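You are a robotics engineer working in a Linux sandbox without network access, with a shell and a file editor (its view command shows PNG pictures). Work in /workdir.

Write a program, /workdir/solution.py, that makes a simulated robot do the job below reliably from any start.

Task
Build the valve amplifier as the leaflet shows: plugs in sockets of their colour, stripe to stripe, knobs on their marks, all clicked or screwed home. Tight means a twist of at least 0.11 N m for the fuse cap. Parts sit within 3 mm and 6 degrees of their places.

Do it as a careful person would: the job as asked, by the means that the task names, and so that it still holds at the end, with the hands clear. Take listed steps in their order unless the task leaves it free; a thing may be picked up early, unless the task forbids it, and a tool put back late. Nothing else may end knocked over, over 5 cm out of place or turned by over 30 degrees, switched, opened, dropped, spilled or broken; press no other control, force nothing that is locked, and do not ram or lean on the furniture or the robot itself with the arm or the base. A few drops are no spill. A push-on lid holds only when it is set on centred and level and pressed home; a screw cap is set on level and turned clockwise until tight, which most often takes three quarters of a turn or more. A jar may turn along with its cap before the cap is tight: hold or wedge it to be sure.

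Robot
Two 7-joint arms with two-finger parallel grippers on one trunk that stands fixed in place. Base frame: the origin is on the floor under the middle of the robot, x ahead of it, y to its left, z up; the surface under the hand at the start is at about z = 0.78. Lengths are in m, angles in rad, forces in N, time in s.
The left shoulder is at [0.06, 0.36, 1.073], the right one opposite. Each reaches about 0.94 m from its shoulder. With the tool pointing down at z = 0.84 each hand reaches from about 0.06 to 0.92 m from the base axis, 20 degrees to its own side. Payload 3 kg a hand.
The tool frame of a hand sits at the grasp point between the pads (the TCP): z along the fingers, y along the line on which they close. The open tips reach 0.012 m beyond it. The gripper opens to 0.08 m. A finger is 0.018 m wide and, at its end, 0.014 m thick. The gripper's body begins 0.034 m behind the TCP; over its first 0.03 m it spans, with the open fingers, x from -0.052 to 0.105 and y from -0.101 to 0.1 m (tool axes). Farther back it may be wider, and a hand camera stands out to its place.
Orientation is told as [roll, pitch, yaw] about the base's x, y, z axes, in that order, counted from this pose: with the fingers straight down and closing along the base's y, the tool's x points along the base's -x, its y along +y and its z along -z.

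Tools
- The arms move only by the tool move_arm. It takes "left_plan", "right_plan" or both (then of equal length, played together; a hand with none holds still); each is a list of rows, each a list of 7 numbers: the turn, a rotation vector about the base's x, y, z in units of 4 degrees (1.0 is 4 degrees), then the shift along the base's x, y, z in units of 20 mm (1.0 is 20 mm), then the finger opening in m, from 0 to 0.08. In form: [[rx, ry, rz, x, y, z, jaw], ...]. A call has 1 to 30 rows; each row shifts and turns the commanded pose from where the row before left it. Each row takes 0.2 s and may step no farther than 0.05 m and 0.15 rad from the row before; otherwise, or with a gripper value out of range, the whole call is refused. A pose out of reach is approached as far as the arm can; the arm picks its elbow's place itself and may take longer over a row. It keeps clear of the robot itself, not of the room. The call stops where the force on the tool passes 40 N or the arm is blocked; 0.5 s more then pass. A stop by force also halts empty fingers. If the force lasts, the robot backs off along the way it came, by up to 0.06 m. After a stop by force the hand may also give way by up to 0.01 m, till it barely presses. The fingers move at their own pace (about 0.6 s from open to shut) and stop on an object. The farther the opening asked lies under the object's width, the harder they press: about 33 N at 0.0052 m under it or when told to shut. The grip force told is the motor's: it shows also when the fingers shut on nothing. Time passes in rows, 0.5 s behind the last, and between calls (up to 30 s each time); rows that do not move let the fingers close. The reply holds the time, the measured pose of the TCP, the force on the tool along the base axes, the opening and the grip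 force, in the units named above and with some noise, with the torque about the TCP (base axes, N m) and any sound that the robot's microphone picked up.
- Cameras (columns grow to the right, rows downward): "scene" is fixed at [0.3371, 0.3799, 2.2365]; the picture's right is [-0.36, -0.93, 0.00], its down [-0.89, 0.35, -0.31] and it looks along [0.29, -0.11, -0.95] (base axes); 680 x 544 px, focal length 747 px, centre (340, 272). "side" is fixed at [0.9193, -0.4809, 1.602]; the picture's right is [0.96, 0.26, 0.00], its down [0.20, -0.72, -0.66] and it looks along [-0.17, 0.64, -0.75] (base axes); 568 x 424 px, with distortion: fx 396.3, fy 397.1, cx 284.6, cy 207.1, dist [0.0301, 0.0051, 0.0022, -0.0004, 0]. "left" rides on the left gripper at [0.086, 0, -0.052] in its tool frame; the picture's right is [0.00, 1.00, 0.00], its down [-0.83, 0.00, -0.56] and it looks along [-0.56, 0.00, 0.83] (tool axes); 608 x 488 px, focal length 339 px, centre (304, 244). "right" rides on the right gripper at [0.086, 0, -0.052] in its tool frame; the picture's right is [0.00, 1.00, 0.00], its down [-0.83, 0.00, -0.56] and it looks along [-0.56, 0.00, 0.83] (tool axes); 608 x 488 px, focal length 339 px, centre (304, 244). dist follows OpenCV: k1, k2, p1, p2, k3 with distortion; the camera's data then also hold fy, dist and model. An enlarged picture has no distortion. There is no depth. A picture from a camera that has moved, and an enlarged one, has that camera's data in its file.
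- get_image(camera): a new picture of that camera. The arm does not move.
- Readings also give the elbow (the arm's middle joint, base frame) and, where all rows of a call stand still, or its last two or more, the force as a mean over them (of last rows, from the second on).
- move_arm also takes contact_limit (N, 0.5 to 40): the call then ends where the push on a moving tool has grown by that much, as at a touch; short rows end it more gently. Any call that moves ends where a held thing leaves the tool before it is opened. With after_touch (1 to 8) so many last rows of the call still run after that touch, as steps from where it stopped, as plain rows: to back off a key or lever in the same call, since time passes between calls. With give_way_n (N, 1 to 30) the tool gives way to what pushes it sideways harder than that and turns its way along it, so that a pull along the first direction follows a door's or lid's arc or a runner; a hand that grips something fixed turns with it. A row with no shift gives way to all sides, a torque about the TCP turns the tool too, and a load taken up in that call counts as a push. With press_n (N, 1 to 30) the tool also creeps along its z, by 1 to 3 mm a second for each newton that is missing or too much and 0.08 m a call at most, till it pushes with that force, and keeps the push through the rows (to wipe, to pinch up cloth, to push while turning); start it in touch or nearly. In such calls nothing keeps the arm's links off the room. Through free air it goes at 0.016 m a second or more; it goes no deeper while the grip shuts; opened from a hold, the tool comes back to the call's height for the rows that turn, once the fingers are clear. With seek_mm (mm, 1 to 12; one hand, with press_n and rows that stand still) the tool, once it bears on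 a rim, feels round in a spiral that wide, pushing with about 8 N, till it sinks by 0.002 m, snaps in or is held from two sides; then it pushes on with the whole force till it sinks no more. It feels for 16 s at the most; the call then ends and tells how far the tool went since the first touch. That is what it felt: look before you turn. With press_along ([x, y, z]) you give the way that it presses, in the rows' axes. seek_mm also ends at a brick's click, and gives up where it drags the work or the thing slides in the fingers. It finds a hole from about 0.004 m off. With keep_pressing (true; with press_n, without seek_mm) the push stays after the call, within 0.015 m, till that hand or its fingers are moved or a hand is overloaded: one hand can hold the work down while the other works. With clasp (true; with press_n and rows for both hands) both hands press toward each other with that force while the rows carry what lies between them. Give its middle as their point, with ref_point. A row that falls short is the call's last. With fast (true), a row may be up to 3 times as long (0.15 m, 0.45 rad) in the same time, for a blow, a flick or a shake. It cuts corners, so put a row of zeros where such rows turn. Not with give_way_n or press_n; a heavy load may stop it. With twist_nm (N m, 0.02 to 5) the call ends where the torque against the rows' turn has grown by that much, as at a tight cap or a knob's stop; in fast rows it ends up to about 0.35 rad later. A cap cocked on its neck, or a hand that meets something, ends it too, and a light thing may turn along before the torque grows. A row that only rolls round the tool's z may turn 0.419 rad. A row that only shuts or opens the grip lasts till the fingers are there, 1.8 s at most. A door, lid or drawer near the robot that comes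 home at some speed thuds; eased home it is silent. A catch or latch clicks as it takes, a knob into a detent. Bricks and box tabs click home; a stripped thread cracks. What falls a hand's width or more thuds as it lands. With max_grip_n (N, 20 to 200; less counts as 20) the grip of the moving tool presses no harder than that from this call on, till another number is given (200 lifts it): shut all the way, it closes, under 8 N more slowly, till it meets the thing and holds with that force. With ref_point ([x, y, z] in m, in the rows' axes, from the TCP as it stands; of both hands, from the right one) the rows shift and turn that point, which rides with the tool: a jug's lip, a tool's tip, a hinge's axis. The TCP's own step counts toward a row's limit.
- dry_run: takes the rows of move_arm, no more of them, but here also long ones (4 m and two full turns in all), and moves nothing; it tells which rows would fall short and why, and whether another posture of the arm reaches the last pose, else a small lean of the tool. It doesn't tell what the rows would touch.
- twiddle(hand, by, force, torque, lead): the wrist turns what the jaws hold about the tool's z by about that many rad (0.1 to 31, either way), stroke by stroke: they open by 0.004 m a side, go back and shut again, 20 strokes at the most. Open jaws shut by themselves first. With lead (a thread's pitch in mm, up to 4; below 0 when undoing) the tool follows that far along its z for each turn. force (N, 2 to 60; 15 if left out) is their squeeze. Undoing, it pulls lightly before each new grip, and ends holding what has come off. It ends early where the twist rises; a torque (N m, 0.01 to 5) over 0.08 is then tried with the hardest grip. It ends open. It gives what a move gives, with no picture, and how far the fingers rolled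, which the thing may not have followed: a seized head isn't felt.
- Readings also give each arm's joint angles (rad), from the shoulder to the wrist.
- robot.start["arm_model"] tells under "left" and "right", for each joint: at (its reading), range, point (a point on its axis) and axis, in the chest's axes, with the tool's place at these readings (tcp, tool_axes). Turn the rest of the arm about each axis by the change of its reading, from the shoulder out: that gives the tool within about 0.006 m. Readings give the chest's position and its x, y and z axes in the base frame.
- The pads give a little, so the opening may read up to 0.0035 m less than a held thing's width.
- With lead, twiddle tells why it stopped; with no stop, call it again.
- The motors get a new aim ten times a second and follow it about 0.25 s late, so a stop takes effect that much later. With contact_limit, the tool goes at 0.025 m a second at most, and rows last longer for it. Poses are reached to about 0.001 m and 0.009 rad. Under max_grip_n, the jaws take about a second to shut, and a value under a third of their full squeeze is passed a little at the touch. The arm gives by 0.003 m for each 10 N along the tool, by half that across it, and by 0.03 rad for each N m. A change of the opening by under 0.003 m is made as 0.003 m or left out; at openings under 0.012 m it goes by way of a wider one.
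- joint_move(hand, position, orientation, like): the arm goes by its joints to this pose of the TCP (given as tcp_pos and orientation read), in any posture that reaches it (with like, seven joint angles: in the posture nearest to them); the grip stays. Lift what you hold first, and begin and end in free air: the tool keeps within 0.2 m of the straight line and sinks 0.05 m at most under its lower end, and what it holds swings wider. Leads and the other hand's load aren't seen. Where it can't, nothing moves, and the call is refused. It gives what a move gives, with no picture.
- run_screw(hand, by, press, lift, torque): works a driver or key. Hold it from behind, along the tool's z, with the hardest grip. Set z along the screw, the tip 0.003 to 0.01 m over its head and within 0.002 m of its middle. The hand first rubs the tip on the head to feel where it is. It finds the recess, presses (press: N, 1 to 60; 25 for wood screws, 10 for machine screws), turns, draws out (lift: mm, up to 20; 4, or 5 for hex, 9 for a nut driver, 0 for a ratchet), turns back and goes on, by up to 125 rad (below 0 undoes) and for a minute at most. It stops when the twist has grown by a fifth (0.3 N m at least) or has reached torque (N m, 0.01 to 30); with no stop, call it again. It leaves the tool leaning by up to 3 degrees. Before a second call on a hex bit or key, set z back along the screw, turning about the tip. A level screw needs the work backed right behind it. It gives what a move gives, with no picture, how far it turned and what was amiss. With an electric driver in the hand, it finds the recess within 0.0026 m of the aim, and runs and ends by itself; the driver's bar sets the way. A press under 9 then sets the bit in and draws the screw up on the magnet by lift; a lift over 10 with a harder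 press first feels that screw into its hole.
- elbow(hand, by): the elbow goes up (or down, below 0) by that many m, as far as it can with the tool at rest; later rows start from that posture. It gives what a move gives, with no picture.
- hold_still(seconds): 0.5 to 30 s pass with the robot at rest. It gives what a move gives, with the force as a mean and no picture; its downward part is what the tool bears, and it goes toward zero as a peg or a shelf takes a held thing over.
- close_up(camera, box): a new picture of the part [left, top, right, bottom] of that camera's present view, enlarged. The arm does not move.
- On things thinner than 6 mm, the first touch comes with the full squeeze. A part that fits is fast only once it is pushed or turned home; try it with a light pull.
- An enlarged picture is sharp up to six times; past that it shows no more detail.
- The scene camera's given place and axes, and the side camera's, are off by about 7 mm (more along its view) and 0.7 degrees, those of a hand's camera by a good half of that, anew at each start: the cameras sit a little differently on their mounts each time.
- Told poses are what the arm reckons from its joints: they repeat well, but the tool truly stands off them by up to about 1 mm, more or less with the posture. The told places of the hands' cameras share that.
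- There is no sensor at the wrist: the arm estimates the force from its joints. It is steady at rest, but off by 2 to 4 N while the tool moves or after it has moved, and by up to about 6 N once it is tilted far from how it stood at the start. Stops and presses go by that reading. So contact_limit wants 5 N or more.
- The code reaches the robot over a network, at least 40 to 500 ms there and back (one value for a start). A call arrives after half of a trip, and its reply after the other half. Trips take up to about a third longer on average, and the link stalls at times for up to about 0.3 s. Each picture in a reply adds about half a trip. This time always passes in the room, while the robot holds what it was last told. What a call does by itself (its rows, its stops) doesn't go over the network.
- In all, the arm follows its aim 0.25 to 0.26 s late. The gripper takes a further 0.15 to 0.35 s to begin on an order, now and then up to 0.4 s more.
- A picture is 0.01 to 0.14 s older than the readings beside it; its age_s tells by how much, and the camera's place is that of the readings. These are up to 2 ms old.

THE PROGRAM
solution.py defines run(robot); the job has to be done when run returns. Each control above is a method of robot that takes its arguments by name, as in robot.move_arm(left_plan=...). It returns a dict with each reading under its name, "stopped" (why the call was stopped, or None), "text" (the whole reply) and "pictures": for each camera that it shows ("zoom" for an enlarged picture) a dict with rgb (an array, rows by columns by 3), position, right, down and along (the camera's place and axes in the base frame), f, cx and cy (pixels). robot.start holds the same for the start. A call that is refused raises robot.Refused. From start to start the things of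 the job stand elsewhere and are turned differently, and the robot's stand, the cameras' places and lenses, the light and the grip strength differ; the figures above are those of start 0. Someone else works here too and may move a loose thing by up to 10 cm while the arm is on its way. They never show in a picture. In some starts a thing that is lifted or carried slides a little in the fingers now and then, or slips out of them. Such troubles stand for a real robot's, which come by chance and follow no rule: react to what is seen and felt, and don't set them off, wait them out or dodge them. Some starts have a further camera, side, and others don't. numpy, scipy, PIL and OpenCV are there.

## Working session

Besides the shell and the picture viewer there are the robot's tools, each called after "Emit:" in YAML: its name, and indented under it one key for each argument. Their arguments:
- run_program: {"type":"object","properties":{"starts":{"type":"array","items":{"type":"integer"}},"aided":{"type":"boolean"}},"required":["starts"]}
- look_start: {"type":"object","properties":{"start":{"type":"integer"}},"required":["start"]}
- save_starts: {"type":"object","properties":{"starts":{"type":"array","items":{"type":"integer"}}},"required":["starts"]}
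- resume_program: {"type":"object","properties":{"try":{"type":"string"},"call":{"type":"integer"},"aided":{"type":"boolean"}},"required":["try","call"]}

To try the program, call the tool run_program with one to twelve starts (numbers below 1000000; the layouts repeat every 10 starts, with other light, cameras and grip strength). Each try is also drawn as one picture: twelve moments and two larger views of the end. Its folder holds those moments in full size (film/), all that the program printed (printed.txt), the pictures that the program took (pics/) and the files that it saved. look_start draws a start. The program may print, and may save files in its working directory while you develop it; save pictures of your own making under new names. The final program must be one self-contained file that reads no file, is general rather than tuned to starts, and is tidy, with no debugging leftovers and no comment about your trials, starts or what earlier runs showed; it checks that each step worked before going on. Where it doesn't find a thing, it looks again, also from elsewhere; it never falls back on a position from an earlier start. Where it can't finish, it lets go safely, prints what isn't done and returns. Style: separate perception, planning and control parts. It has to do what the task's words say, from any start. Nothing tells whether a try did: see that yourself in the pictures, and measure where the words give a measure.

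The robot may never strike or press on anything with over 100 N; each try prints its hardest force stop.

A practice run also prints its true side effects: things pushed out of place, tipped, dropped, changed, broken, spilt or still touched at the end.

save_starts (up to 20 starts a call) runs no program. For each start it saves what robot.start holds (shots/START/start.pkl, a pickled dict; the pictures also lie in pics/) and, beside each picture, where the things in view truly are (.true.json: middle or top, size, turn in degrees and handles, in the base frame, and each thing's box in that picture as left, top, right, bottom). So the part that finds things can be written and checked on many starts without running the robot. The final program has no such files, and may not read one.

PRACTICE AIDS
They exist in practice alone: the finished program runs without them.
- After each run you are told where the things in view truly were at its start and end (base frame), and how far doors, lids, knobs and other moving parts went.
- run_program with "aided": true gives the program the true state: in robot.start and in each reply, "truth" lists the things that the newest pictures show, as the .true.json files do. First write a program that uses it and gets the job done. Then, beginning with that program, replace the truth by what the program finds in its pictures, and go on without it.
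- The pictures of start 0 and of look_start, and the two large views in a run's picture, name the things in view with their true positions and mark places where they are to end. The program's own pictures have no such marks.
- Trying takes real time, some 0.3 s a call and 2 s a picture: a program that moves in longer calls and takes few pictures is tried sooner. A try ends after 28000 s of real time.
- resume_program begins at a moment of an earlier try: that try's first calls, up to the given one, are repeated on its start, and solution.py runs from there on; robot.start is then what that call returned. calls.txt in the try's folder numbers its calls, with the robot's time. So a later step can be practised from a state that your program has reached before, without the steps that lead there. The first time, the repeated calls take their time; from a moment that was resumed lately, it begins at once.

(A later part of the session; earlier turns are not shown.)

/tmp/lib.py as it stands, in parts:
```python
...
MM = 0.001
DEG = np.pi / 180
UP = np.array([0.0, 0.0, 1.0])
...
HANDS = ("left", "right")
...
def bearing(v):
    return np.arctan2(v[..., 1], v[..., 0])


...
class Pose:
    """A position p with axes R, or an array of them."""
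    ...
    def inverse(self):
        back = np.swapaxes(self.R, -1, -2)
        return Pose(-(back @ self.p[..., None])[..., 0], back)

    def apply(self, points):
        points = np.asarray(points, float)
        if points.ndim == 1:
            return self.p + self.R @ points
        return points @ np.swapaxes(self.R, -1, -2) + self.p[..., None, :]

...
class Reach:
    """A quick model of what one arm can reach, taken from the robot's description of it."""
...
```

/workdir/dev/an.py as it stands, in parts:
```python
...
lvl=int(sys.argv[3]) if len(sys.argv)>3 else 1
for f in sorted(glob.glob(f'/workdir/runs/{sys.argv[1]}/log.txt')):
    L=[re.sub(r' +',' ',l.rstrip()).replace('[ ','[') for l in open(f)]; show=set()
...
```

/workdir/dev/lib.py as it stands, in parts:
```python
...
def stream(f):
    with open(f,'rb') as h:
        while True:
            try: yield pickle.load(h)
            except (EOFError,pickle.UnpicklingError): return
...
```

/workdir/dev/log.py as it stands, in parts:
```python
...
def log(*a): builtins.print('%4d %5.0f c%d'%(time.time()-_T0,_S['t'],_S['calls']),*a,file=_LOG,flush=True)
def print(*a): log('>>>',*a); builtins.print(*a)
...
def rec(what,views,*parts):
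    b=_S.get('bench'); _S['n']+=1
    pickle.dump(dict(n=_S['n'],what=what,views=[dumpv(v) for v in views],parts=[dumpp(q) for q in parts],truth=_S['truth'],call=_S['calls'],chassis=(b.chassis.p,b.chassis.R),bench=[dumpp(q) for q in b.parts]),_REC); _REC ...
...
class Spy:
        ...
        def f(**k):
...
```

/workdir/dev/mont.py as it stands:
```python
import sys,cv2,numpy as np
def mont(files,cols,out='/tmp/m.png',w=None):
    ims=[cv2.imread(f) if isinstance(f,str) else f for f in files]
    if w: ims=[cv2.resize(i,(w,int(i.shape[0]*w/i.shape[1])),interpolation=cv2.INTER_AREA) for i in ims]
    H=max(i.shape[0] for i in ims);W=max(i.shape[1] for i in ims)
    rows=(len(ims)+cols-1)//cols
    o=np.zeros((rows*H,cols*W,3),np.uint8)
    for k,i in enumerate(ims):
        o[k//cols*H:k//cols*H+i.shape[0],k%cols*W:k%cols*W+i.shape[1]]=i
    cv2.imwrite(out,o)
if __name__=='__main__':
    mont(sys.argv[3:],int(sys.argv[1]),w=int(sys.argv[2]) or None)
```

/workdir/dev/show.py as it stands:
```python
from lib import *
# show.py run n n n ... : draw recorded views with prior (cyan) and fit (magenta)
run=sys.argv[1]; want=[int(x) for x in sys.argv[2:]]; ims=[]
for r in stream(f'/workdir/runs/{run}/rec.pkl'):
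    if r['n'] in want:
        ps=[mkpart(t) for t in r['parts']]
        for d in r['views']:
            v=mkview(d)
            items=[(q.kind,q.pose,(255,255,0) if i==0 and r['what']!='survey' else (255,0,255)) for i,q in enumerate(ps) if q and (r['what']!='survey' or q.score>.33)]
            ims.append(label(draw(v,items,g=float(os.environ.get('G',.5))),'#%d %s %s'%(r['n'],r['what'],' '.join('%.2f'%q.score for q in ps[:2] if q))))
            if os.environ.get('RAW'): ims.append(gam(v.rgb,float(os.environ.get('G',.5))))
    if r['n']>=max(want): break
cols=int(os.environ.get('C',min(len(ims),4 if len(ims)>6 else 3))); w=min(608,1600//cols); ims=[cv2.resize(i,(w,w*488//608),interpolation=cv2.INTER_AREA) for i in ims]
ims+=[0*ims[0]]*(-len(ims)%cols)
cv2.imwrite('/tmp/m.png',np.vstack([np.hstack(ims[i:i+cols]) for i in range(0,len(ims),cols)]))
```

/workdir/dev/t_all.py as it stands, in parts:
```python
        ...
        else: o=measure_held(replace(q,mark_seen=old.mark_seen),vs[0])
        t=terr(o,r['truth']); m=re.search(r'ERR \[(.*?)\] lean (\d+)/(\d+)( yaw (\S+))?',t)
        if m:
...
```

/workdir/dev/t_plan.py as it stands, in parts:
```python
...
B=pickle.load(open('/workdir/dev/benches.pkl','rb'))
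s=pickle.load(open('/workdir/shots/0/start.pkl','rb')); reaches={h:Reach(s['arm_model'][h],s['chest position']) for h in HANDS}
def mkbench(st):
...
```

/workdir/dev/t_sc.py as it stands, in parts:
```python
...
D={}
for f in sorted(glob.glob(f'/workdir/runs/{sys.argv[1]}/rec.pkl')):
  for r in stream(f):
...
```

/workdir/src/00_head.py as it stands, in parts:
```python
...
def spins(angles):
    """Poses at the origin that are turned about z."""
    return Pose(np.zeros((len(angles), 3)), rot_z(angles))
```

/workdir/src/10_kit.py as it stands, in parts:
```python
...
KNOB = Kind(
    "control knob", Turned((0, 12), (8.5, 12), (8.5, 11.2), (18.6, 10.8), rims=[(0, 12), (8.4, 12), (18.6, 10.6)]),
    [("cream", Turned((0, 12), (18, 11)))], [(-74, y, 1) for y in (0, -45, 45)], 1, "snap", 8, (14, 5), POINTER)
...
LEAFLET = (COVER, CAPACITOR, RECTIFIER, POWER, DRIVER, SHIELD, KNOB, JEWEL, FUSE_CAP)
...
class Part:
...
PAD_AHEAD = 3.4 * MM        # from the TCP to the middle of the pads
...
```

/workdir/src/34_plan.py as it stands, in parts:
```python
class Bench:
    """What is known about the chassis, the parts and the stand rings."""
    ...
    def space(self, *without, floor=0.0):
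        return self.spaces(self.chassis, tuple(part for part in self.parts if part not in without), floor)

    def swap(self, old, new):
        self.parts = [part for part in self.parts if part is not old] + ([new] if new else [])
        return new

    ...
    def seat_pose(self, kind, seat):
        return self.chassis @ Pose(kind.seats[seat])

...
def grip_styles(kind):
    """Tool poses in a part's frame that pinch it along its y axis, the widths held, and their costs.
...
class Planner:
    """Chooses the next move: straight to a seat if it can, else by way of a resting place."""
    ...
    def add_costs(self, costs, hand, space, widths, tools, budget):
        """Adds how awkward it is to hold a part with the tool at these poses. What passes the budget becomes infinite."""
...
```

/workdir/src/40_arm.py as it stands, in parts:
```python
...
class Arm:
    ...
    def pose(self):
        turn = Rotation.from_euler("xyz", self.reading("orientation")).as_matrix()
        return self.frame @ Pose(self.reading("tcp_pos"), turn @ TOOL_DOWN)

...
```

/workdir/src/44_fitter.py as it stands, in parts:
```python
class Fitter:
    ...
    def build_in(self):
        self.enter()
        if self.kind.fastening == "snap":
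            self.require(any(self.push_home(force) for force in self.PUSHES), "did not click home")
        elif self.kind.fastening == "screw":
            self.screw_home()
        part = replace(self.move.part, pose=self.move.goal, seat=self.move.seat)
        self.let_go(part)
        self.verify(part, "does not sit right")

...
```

View /tmp/m1.png

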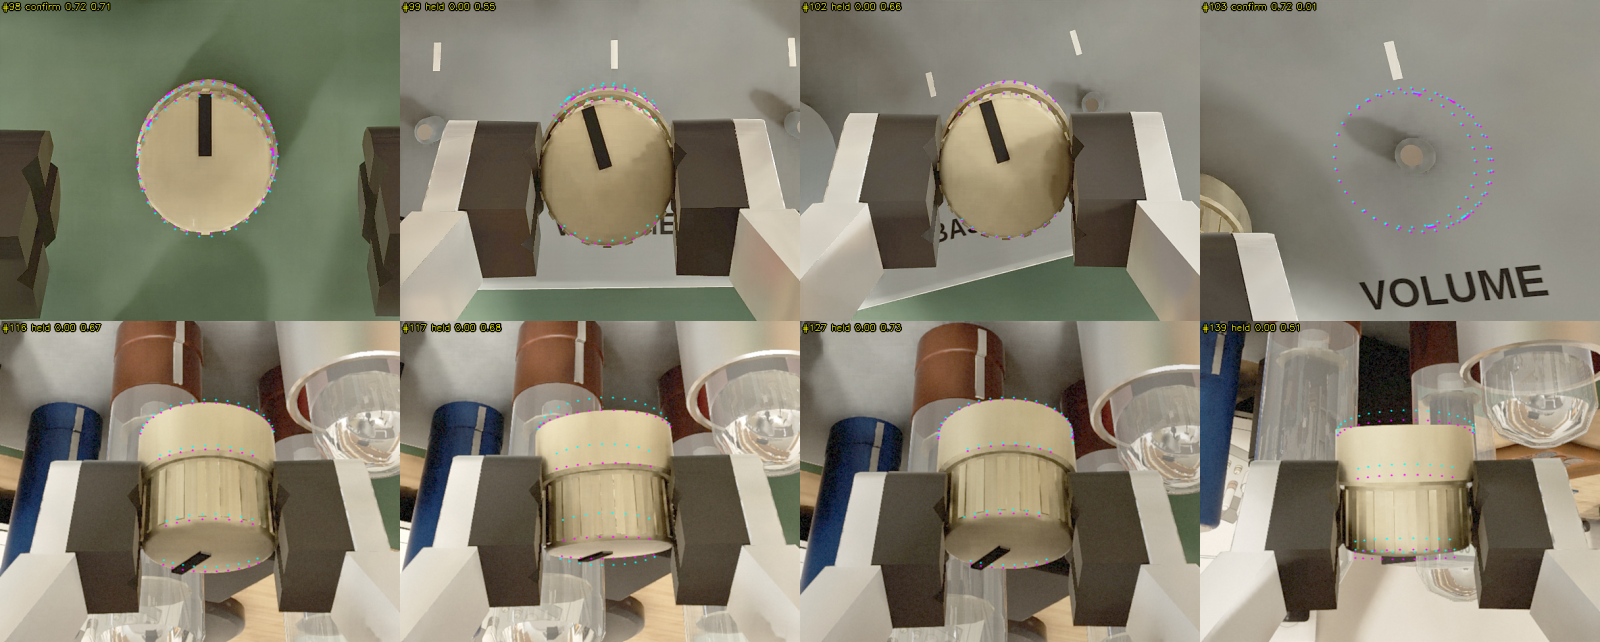

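```bash
cd /workdir/dev && cat > kn.py <<'EOF'
from lib import *
import re
for d in sorted(sum((glob.glob(f'/workdir/runs/{p}') for p in sys.argv[1:]),[])):
    L=open(d+'/log.txt').read().splitlines()
    R={r['n']:dict(what=r['what'],parts=r['parts'],tool=r['views'][0]['tool'] if r['views'] else None,op=r['views'][0]['opening'] if r['views'] else None,truth=r['truth']) for r in stream(d+'/rec.pkl') if r['what']!='survey' and r['parts'][0][0]=='control knob'}
    out=None
    for l in L:
        if ' plan ' in l: plan=l
        if ' taken ' in l and 'control knob' in plan:
            if out: print(out)
            out='%s %s w%s f%s'%(d[-11:].replace('_start','/').lstrip('/s'),re.search(r'-> (\S+ tilt \S+)',plan)[1],l.split()[4],l.split()[6]); first=True
        elif ' taken ' in l and out: print(out); out=None
        m=re.search(r'#(\d+)',l)
        if out and m and int(m[1]) in R:
            r=R[int(m[1])]
            if r['what']=='held' and first:
                first=False; q,f=map(mkpart,r['parts']); T=Pose(*r['tool']); g=q.pose.inverse()@T
                ty=re.findall(r'yaw (\S+)',l)
                out+=' padz %.0f gy %.0f roll %.1f (%s) s%.2f'%(g.apply(PAD_AHEAD*UP)[2]/MM,bearing(g.R[:,1])/DEG%180,(q.pose.inverse()@f.pose).yaw/DEG,ty[-1] if ty else '',f.score)
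            if 'SEATED' in l: out+=' SEATED '+' '.join(l.split()[5:8])
        if out and 'push' in l and ' push ' in l: out+=' '+' '.join(l.split()[4:6])
        if out and '>>>' in l and 'sit right' not in l: out+=' '+l.split('>>>')[1][-22:]
    if out: print(out)
EOF
python kn.py '018*' '019*' '020*' 2>&1 | cut -c1-170
```

```text
018/0 0 tilt 0/0 w0.0228 f33.0 padz 14 gy 130 roll 1.5 (-0.0) s0.72 True h-2.5 SEATED True d0.5/-3.7 s0.53
018/0 1 tilt 0/0 w0.0213 f33.4 padz 16 gy 160 roll 3.2 () s0.63 True h-3.5 SEATED True d0.5/-4.2 s0.53
018/0 mat tilt 0/0 w0.0215 f33.0 padz 17 gy 20 roll 0.6 (0.3) s0.53
018/0 2 tilt 10/10 w0.0218 f33.1 padz 16 gy 120 roll 0.5 (0.2) s0.72 True h-2.5 SEATED False d0.5/5.1 s0.52
018/0 2 tilt 20/20 w0.022 f33.3 padz 16 gy 120 roll 3.6 (-1.7) s0.62 True h-1.9 SEATED True d0.7/1.5 s0.52
018/6 mat tilt 0/0 w0.022 f35.8 padz 14 gy 120 roll 1.7 (-0.7) s0.72
018/6 0 tilt 45/45 w0.0226 f36.0 padz 18 gy 90 roll 0.7 (0.2) s0.61 True h-3.5 SEATED True d0.5/-0.2 s0.59
018/6 1 tilt 10/10 w0.0219 f36.1 padz 16 gy 60 roll -0.6 () s0.57 True h-1.8 SEATED True d0.6/-4.6 s0.56
018/6 2 tilt 25/25 w0.0224 f36.0 padz 16 gy 130 roll -1.9 (-0.2) s0.52 True h-2.7 SEATED True d0.3/4.9 s0.49
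018/9 mat tilt 0/0 w0.0227 f32.8 padz 14 gy 100 roll -0.1 () s0.76
018/9 0 tilt 45/45 w0.0212 f32.4 padz 19 gy 90 roll -9.1 () s0.59 False h4.7 True h-7.0 SEATED False d0.5/-11.5 s0.65
018/9 0 tilt 70/70 w0.0221 f32.9 padz 17 gy 100 roll -2.9 () s0.68 True h-1.7 SEATED True d0.5/-1.8 s0.55 ight arm finds no way.
018/9 1 tilt 10/10 w0.0216 f33.5 padz 16 gy 60 roll -2.2 (1.9) s0.65 True h-1.8 SEATED True d0.6/-2.2 s0.61
018/9 mat tilt 0/0 w0.0212 f33.2 padz 17 gy 20 roll 0.7 (2.0) s0.70
018/9 2 tilt 10/10 w0.0218 f33.0 padz 16 gy 120 roll 0.8 (-0.7) s0.69 True h-2.1 SEATED True d0.8/4.5 s0.54
020/22 0 tilt 45/45 w0.0211 f37.3 padz 18 gy 90 roll 17.5 (-17.2) s0.55 True h4.6 SEATED False d0.3/0.0 s0.01
020/22 1 tilt 25/25 w0.0225 f37.3 padz 16 gy 50 roll -0.3 (-0.1) s0.64 True h-1.3 SEATED True d0.6/0.1 s0.64
020/22 mat tilt 0/0 w0.0223 f36.9 padz 14 gy 170 roll -0.6 () s0.78
020/22 2 tilt 10/10 w0.0217 f37.3 padz 16 gy 120 roll -0.0 () s0.67 l knob does not go in.
020/22 2 tilt 10/10 w0.0196 f37.2 padz 19 gy 120 roll -0.0 () s0.73 l knob does not go in.
020/22 2 tilt 25/25 w0.0225 f37.0 padz 16 gy 130 roll 0.0 () s0.56 l knob does not go in.
020/23 mat tilt 0/0 w0.0226 f44.0 padz 14 gy 90 roll -0.7 () s0.68
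020/23 0 tilt 45/45 w0.0222 f44.2 padz 18 gy 90 roll -4.9 () s0.49 True h-0.5 SEATED True d0.3/-0.9 s0.71
020/23 1 tilt 10/10 w0.0217 f44.1 padz 16 gy 60 roll -0.0 (0.9) s0.65 True h-1.5 SEATED False d0.1/-6.0 s0.73
020/23 1 tilt 20/20 w0.0217 f44.2 padz 16 gy 60 roll 0.0 (3.9) s0.55 True h-0.7 SEATED False d0.2/-5.7 s0.76
020/23 1 tilt 15/15 w0.0196 f43.7 padz 19 gy 60 roll -0.0 (0.1) s0.68 True h-0.0 SEATED True d0.2/0.6 s0.74
020/23 mat tilt 0/0 w0.0224 f43.8 padz 17 gy 40 roll 0.6 (0.0) s0.43
020/23 2 tilt 25/25 w0.0224 f44.6 padz 16 gy 130 roll -0.4 (0.1) s0.23 True h-0.5 SEATED True d0.4/0.5 s0.67
020/25 0 tilt 45/45 w0.0195 f29.9 padz 18 gy 90 roll 9.7 () s0.15 l knob does not go in.
020/25 0 tilt 45/45 w0.0197 f30.0 padz 18 gy 90 roll -1.0 () s0.43 True h-1.2 SEATED True d0.2/-0.0 s0.72
020/25 1 tilt 10/10 w0.0218 f30.3 padz 16 gy 60 roll -0.0 (1.4) s0.67 True h-4.5 SEATED False d0.2/-7.4 s0.73
020/25 1 tilt 20/20 w0.0218 f30.6 padz 16 gy 60 roll 0.0 (1.0) s0.66 True h-1.0 SEATED False d0.2/-5.2 s0.72
020/25 1 tilt 15/15 w0.0216 f29.6 padz 16 gy 60 roll 0.0 (1.1) s0.40 True h3.5 SEATED True d0.2/-0.6 s0.73
020/25 2 tilt 10/10 w0.0197 f29.7 padz 19 gy 120 roll -0.0 (0.2) s0.71 True h-0.2 SEATED True d0.3/-0.4 s0.73
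020/27 0 tilt 45/45 w0.0222 f34.9 padz 18 gy 90 roll 0.1 (0.0) s0.61 True h-0.4 SEATED True d0.2/-0.2 s0.72
020/27 mat tilt 0/0 w0.0219 f34.9 padz 14 gy 60 roll 0.3 (-0.3) s0.69
020/27 1 tilt 10/10 w0.0213 f35.1 padz 16 gy 60 roll -10.0 (8.8) s0.66 True h0.1 SEATED True d0.4/1.9 s0.73
020/27 mat tilt 20/20 w0.0226 f35.2 padz 16 gy 180 roll -0.0 () s0.57
020/27 2 tilt 10/10 w0.0217 f35.0 padz 16 gy 120 roll -0.2 () s0.70 True h-1.6 SEATED False d0.3/7.0 s0.73
020/27 2 tilt 20/20 w0.0211 f34.9 padz 16 gy 120 roll -0.0 () s0.51 True h0.4 SEATED True d0.3/-0.9 s0.73
020/28 0 tilt 45/45 w0.0227 f30.9 padz 18 gy 90 roll 0.2 (-0.0) s0.64 True h-2.3 SEATED True d0.2/-0.9 s0.73
020/28 1 tilt 10/10 w0.0213 f31.1 padz 16 gy 60 roll 2.0 () s0.74 True h-0.6 SEATED False d0.2/-7.8 s0.68
020/28 1 tilt 20/20 w0.0217 f30.8 padz 16 gy 60 roll 0.0 () s0.71 True h-1.1 SEATED False d0.6/-5.0 s0.70
020/28 1 tilt 20/20 w0.0215 f31.2 padz 16 gy 60 roll 0.0 () s0.67 True h0.2 SEATED True d0.5/-2.5 s0.71
020/28 2 tilt 10/10 w0.022 f30.0 padz 16 gy 120 roll -0.5 (0.2) s0.71 True h-1.0 SEATED False d0.8/6.2 s0.70
020/28 2 tilt 20/20 w0.0215 f31.1 padz 16 gy 120 roll 0.0 (-1.9) s0.65 True h1.4 SEATED True d0.6/1.3 s0.75
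```

```bash
cd /workdir/dev && cat t_plan.py; C=4 python show.py 020_start25 121 122 126 129; cat > kseat.py <<'EOF'
from lib import *
st=pickle.load(open(glob.glob('/workdir/shots/*/start.pkl')[0],'rb'))
for cx,cy in((.734,.14),(.734,.29),(.734,-.01),(.784,.04)):
  ch=Pose([cx,cy,.834]); b=Bench(ch); pl=Planner(b,{h:Reach(st['arm_model'][h],st['chest position']) for h in HANDS})
  for k in LEAFLET[:6]:
    for s in range(len(k.seats)): b.swap(None,Part(k,b.seat_pose(k,s),seat=s))
  styles,widths,costs=grip_styles(KNOB)
  for s in range(3):
    sp=b.space(); turns=np.arange(22.5,360,22.5)*DEG
    tools=(b.seat_pose(KNOB,s)@spins(turns))@styles[:,None]
    for h in HANDS:
        c=pl.add_costs(costs[1][:,None],h,sp,widths[:,None],tools,12)
        print(cy,s,h,' '.join('%.1f:%.1f(t%d z%d)'%(turns[j]/DEG,c[:,j].min(),180.5-styles[c[:,j].argmin()].lean/DEG,styles[c[:,j].argmin()].apply(PAD_AHEAD*UP)[2]/MM) for j in range(len(turns)) if np.isfinite(c[:,j].min())))
    b.swap(None,Part(KNOB,b.seat_pose(KNOB,s),seat=s))
EOF
python kseat.py
```

```text
from lib import *
KINDS[RING.name]=RING
B=pickle.load(open('/workdir/dev/benches.pkl','rb'))
s=pickle.load(open('/workdir/shots/0/start.pkl','rb')); reaches={h:Reach(s['arm_model'][h],s['chest position']) for h in HANDS}
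def mkbench(st):
    ch,parts=B[st]; b=Bench(Pose(*ch)); b.parts=[Part(KINDS[n],Pose(p,R),sc,mark_seen=1) for n,p,R,sc in parts]; return b
def desc(m): return '%s%s%s(%d/%d,%.1f)'%(m.part.kind.name[:3],m.hand[0].upper(),'>ring' if m.ring else '>mat' if m.seat is None else m.seat,180-(m.part.pose@m.grip).lean/DEG+.5,180-(m.goal@m.grip).lean/DEG+.5,m.cost)
def sim(b,verbose=True):
    P=Planner(b,reaches); o=[]; t=time.time(); ok=True
    for kind in LEAFLET:
        for i in range(16):
            if not b.free_seats(kind): break
            m=P.next_move(kind)
            if m is None: o.append('FAIL '+kind.name+str([q.middle.round(3) for q in b.loose(kind)])); ok=False; break
            o.append(desc(m))
            if kind is FUSE_CAP and m.seat is not None: o.append('stroke %.0f'%(P.stroke(m.hand,b.space(m.part),kind,m.goal@m.grip)[1]/DEG))
            b.swap(m.part,replace(m.part,pose=m.goal,seat=m.seat))
        else: o.append('LOOP'); ok=False
    if verbose: print('%.0fs'%(time.time()-t),*o,flush=True)
    return ok,o
if __name__=='__main__':
    for st in [int(a) for a in sys.argv[1:]] or STARTS[:10]:
        print(st,end=' '); sim(mkbench(st))
0.14 0 left 
0.14 0 right 180.0:1.7(t45 z17)
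0.14 1 left 180.0:3.2(t50 z15) 337.5:2.1(t15 z16)
0.14 1 right 135.0:1.3(t35 z14) 157.5:1.6(t25 z16) 180.0:2.5(t55 z16) 315.0:2.0(t35 z14) 337.5:1.4(t15 z16)
0.14 2 left 22.5:1.9(t15 z16) 45.0:2.4(t30 z16) 202.5:2.3(t25 z16) 225.0:1.3(t35 z14)
0.14 2 right 22.5:1.4(t15 z16) 180.0:2.3(t60 z15) 202.5:1.9(t25 z16)
0.29 0 left 
0.29 0 right 180.0:2.5(t55 z15)
0.29 1 left 135.0:2.0(t35 z14) 315.0:2.0(t35 z14)
0.29 1 right 180.0:2.4(t55 z16)
0.29 2 left 22.5:2.2(t15 z16) 45.0:2.2(t30 z16) 225.0:1.6(t35 z14)
0.29 2 right 
-0.01 0 left 180.0:2.2(t45 z17)
-0.01 0 right 180.0:2.2(t45 z17)
-0.01 1 left 157.5:2.9(t20 z21) 180.0:2.7(t55 z16) 337.5:1.6(t15 z16)
-0.01 1 right 135.0:1.3(t35 z14) 157.5:1.8(t25 z16) 180.0:3.1(t50 z15) 315.0:2.5(t30 z16) 337.5:1.4(t15 z16)
-0.01 2 left 22.5:1.4(t15 z16) 45.0:2.5(t30 z16) 180.0:3.0(t50 z15) 202.5:1.7(t25 z16) 225.0:1.3(t35 z14)
-0.01 2 right 22.5:1.7(t15 z16) 180.0:2.8(t50 z15) 202.5:3.0(t20 z21)
0.04 0 left 180.0:2.3(t55 z15)
0.04 0 right 180.0:2.0(t55 z15)
0.04 1 left 157.5:2.8(t20 z21) 180.0:2.8(t55 z16) 337.5:1.5(t15 z16)
0.04 1 right 135.0:1.3(t35 z14) 157.5:1.6(t25 z16) 180.0:2.8(t55 z16) 315.0:1.9(t35 z14) 337.5:1.4(t15 z16)
0.04 2 left 22.5:1.4(t15 z16) 45.0:2.0(t35 z14) 180.0:3.2(t55 z16) 202.5:1.8(t25 z16) 225.0:1.3(t35 z14)
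0.04 2 right 22.5:1.4(t15 z16) 180.0:2.5(t55 z16) 202.5:2.2(t25 z16)
```

View /tmp/m.png

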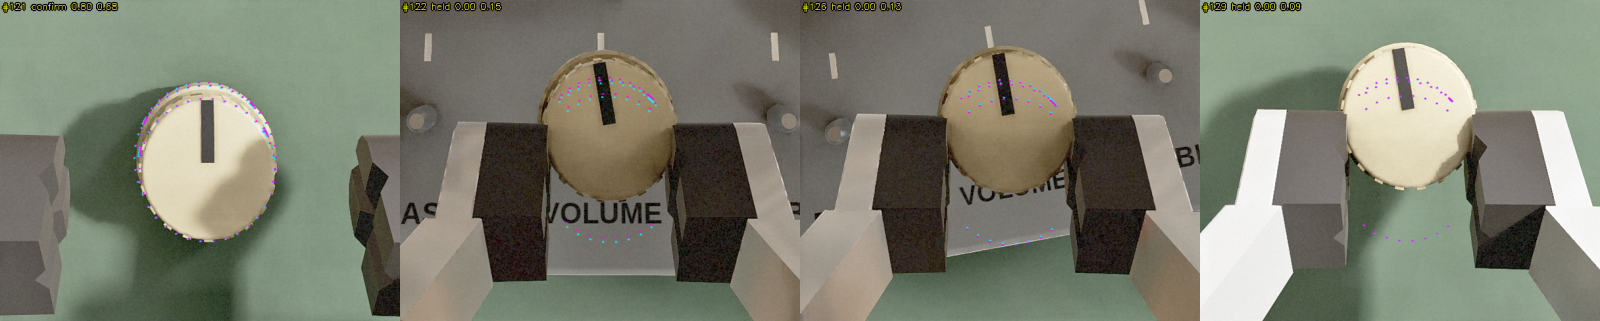

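```bash
cd /workdir/dev && cat slips.py; python slips.py '0[12]*' | cut -c1-220; ls ../runs/020_start28 ../runs/020_start28/film; grep -n -B8 -A6 crash ../runs/020_start28/log.txt | sed -E 's/ +/ /g' | cut -c1-200
```

```text
from lib import *
for f in sorted(glob.glob('/workdir/runs/%s/trace.pkl'%sys.argv[1])):
    T=list(stream(f)); grips=0
    for i,(n,k,o) in enumerate(T):
        h='left' if 'left_plan' in k else 'right'
        if n=='move_arm' and len(k[h+'_plan'])==1 and k[h+'_plan'][0][6]==0 and T[i-1][2].get(h+'_grasp_force',99)<5: grips+=1
        if 'left the tool' in (o.get('stopped') or ''):
            print(f[-21:-10],i,'grip',grips,len(k[h+'_plan']),[l[:18] for l in o['text'].splitlines() if 'stopped' in l],T[i-1][2].get(h+'_tcp_pos'),o[h+'_tcp_pos'],T[i-1][2].get(h+'_width'),o[h+'_width'],[(round(T[j][2].get('time_s',0)-o['time_s'],1),l) for j in range(i,i+4) for l in T[j][2]['text'].splitlines() if 'heard' in l])
/018_start0 219 grip 8 30 ['stopped in row 6 ('] [0.6755, 0.4335, 0.8621] [0.6825, 0.4249, 0.9075] 0.0305 0.0 []
/018_start9 500 grip 18 26 ['stopped in row 5 ('] [0.602, 0.6041, 0.8822] [0.6117, 0.5909, 0.912] 0.0288 0.0 []
020_start24 170 grip 5 18 ['stopped in row 15 '] [0.6018, 0.2359, 0.8641] [0.7749, 0.0814, 0.9789] 0.0309 0.0 []
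020_start25 405 grip 14 27 ['stopped in row 5 ('] [0.7531, 0.3753, 0.8807] [0.7526, 0.3706, 0.9116] 0.0286 0.0 []
020_start25 779 grip 27 21 ['stopped in row 5 ('] [0.8546, -0.4351, 0.8379] [0.8263, -0.3574, 0.8593] 0.0374 0.0 []
020_start27 369 grip 14 14 ['stopped in row 4 ('] [0.8016, 0.2854, 0.8885] [0.8007, 0.2754, 0.9219] 0.0309 0.0 []
020_start28 538 grip 16 20 ['stopped in row 12 '] [0.5605, 0.422, 0.8074] [0.5879, 0.4894, 0.8983] 0.0285 0.0 [(1.4, 'heard: crash')]
../runs/020_start28:
calls.txt
film
film.png
log.txt
pics
printed.txt
rec.pkl
solution.py
trace.pkl

../runs/020_start28/film:
00_0s.png
01_63s.png
02_135s.png
03_250s.png
04_393s.png
05_608s.png
06_893s.png
07_1099s.png
08_1357s.png
09_1763s.png
10_2197s.png
11_2611s.png
169-2122 955 c527 plan 2s power valve [0.561 0.442 0.807] left -> ring tilt 49/40 cost 1.8 grip [-2. 0. 63.]
170-2129 964 c531 examine #77 2 OK from s0.55 power valve [0.561 0.443 0.805] s0.59 ERR [-0.7 -0.3 1.9] lean 90/90
171-2131 964 c531 plan 3s power valve [0.561 0.443 0.805] left -> ring tilt 50/40 cost 2.0 grip [-2. 0. 63.]
172-2135 970 c533 confirm #78 True d0.3/0.0 s0.52 power valve ERR [-0.7 -0.3 1.9] lean 90/90
173-2139 975 c536 lower False [0.4 0. 0.2] [-0.3 0.1 -0. ] [ 1.3 -0.9 2. ] 0.047
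174-2141 977 c537 taken 0.0285 0.029 31.0
175-2144 980 c538 ! move_arm stopped in row 12 (left hand): the held thing left the tool; the commanded pose is now the measured one
176-2144 980 c538 >>> Setback: the left arm was stopped on its way.
177:2146 982 c539 ! move_arm heard: crash 
178-2210 1043 c574 search #79 16 46 7s
179-2210 1043 c574 surveyed: missing ['power valve'] rings 8
180-2211 1043 c574 plan 2s power valve [0.548 0.529 0.804] left -> ring tilt 29/60 cost 2.2 grip [-3. 0. 38.]
181-2224 1059 c578 examine #80 2 OK from s0.47 power valve [0.548 0.53 0.806] s0.56 ERR [1.4 2.8 2.6] lean 90/91
182-2226 1059 c578 plan 2s power valve [0.548 0.53 0.806] left -> ring tilt 30/60 cost 2.2 grip [-3. 0. 30.]
183-2230 1062 c580 confirm #81 True d0.7/-0.0 s0.44 power valve ERR [1.4 2.8 2.6] lean 90/91
```

```bash
cd /workdir/dev && python - <<'EOF'
import cv2,numpy as np
a=[cv2.imread('/workdir/runs/020_start28/film/'+f) for f in('06_893s.png','07_1099s.png')]
print(a[0].shape); cv2.imwrite('/tmp/m.png',np.hstack(a))
EOF
python - <<'EOF'
import sys; sys.path.insert(0,'/workdir/dev')
from lib import *
T=list(stream('/workdir/runs/020_start28/trace.pkl'))
n,k,o=T[538]; r=np.array(k['left_plan']); print((np.cumsum(r[:,3:6],0)*.02+T[537][2]['left_tcp_pos']).round(3).tolist())
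print(T[539][2]['text'][-300:])
for r in stream('/workdir/runs/020_start28/rec.pkl'):
    if r['n'] in(78,80,81): print(r['n'],[(t['name'],t['centre'],t['tilt']) for t in r['truth'] if 'power' in t['name']])
EOF
```

```text
(400, 640, 3)
[[0.56, 0.422, 0.823], [0.56, 0.422, 0.839], [0.56, 0.422, 0.855], [0.56, 0.422, 0.855], [0.564, 0.43, 0.86], [0.568, 0.439, 0.867], [0.572, 0.449, 0.874], [0.575, 0.458, 0.881], [0.579, 0.467, 0.887], [0.583, 0.476, 0.891], [0.586, 0.484, 0.895], [0.589, 0.491, 0.9], [0.592, 0.497, 0.904], [0.594, 0.504, 0.907], [0.597, 0.51, 0.908], [0.599, 0.515, 0.909], [0.602, 0.521, 0.907], [0.604, 0.526, 0.902], [0.604, 0.526, 0.902], [0.604, 0.526, 0.902]]
force: 0.2
right_joint angles: [-0.515, 0.066, -0.098, 1.983, 0.005, 1.093, -0.003]
right_elbow: [0.145, -0.4181, 1.383]
left joints allow a turn about the tool's z of: [1.571, -4.363]
chest position: [-0.0, 0.0002, 1.0731]
chest axes: [[1.0, 0.0, 0.0], [0.0, 1.0, 0.0], [0.0, 0.0, 1.0]]
heard: crash
78 [('power valve', [0.705, 0.501, 0.811], 102), ('power valve', [0.734, 0.068, 0.887], 0), ('power valve', [0.552, 0.524, 0.803], 91), ('power valve', [0.562, 0.443, 0.803], 90)]
80 [('power valve', [0.705, 0.501, 0.811], 102), ('power valve', [0.734, 0.068, 0.887], 0), ('power valve', [0.547, 0.527, 0.803], 91), ('power valve', [18.271, 12.641, -59.972], 48)]
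81 [('power valve', [0.705, 0.501, 0.811], 102), ('power valve', [0.734, 0.068, 0.887], 0), ('power valve', [0.547, 0.527, 0.803], 91), ('power valve', [18.271, 12.641, -59.972], 48)]
```

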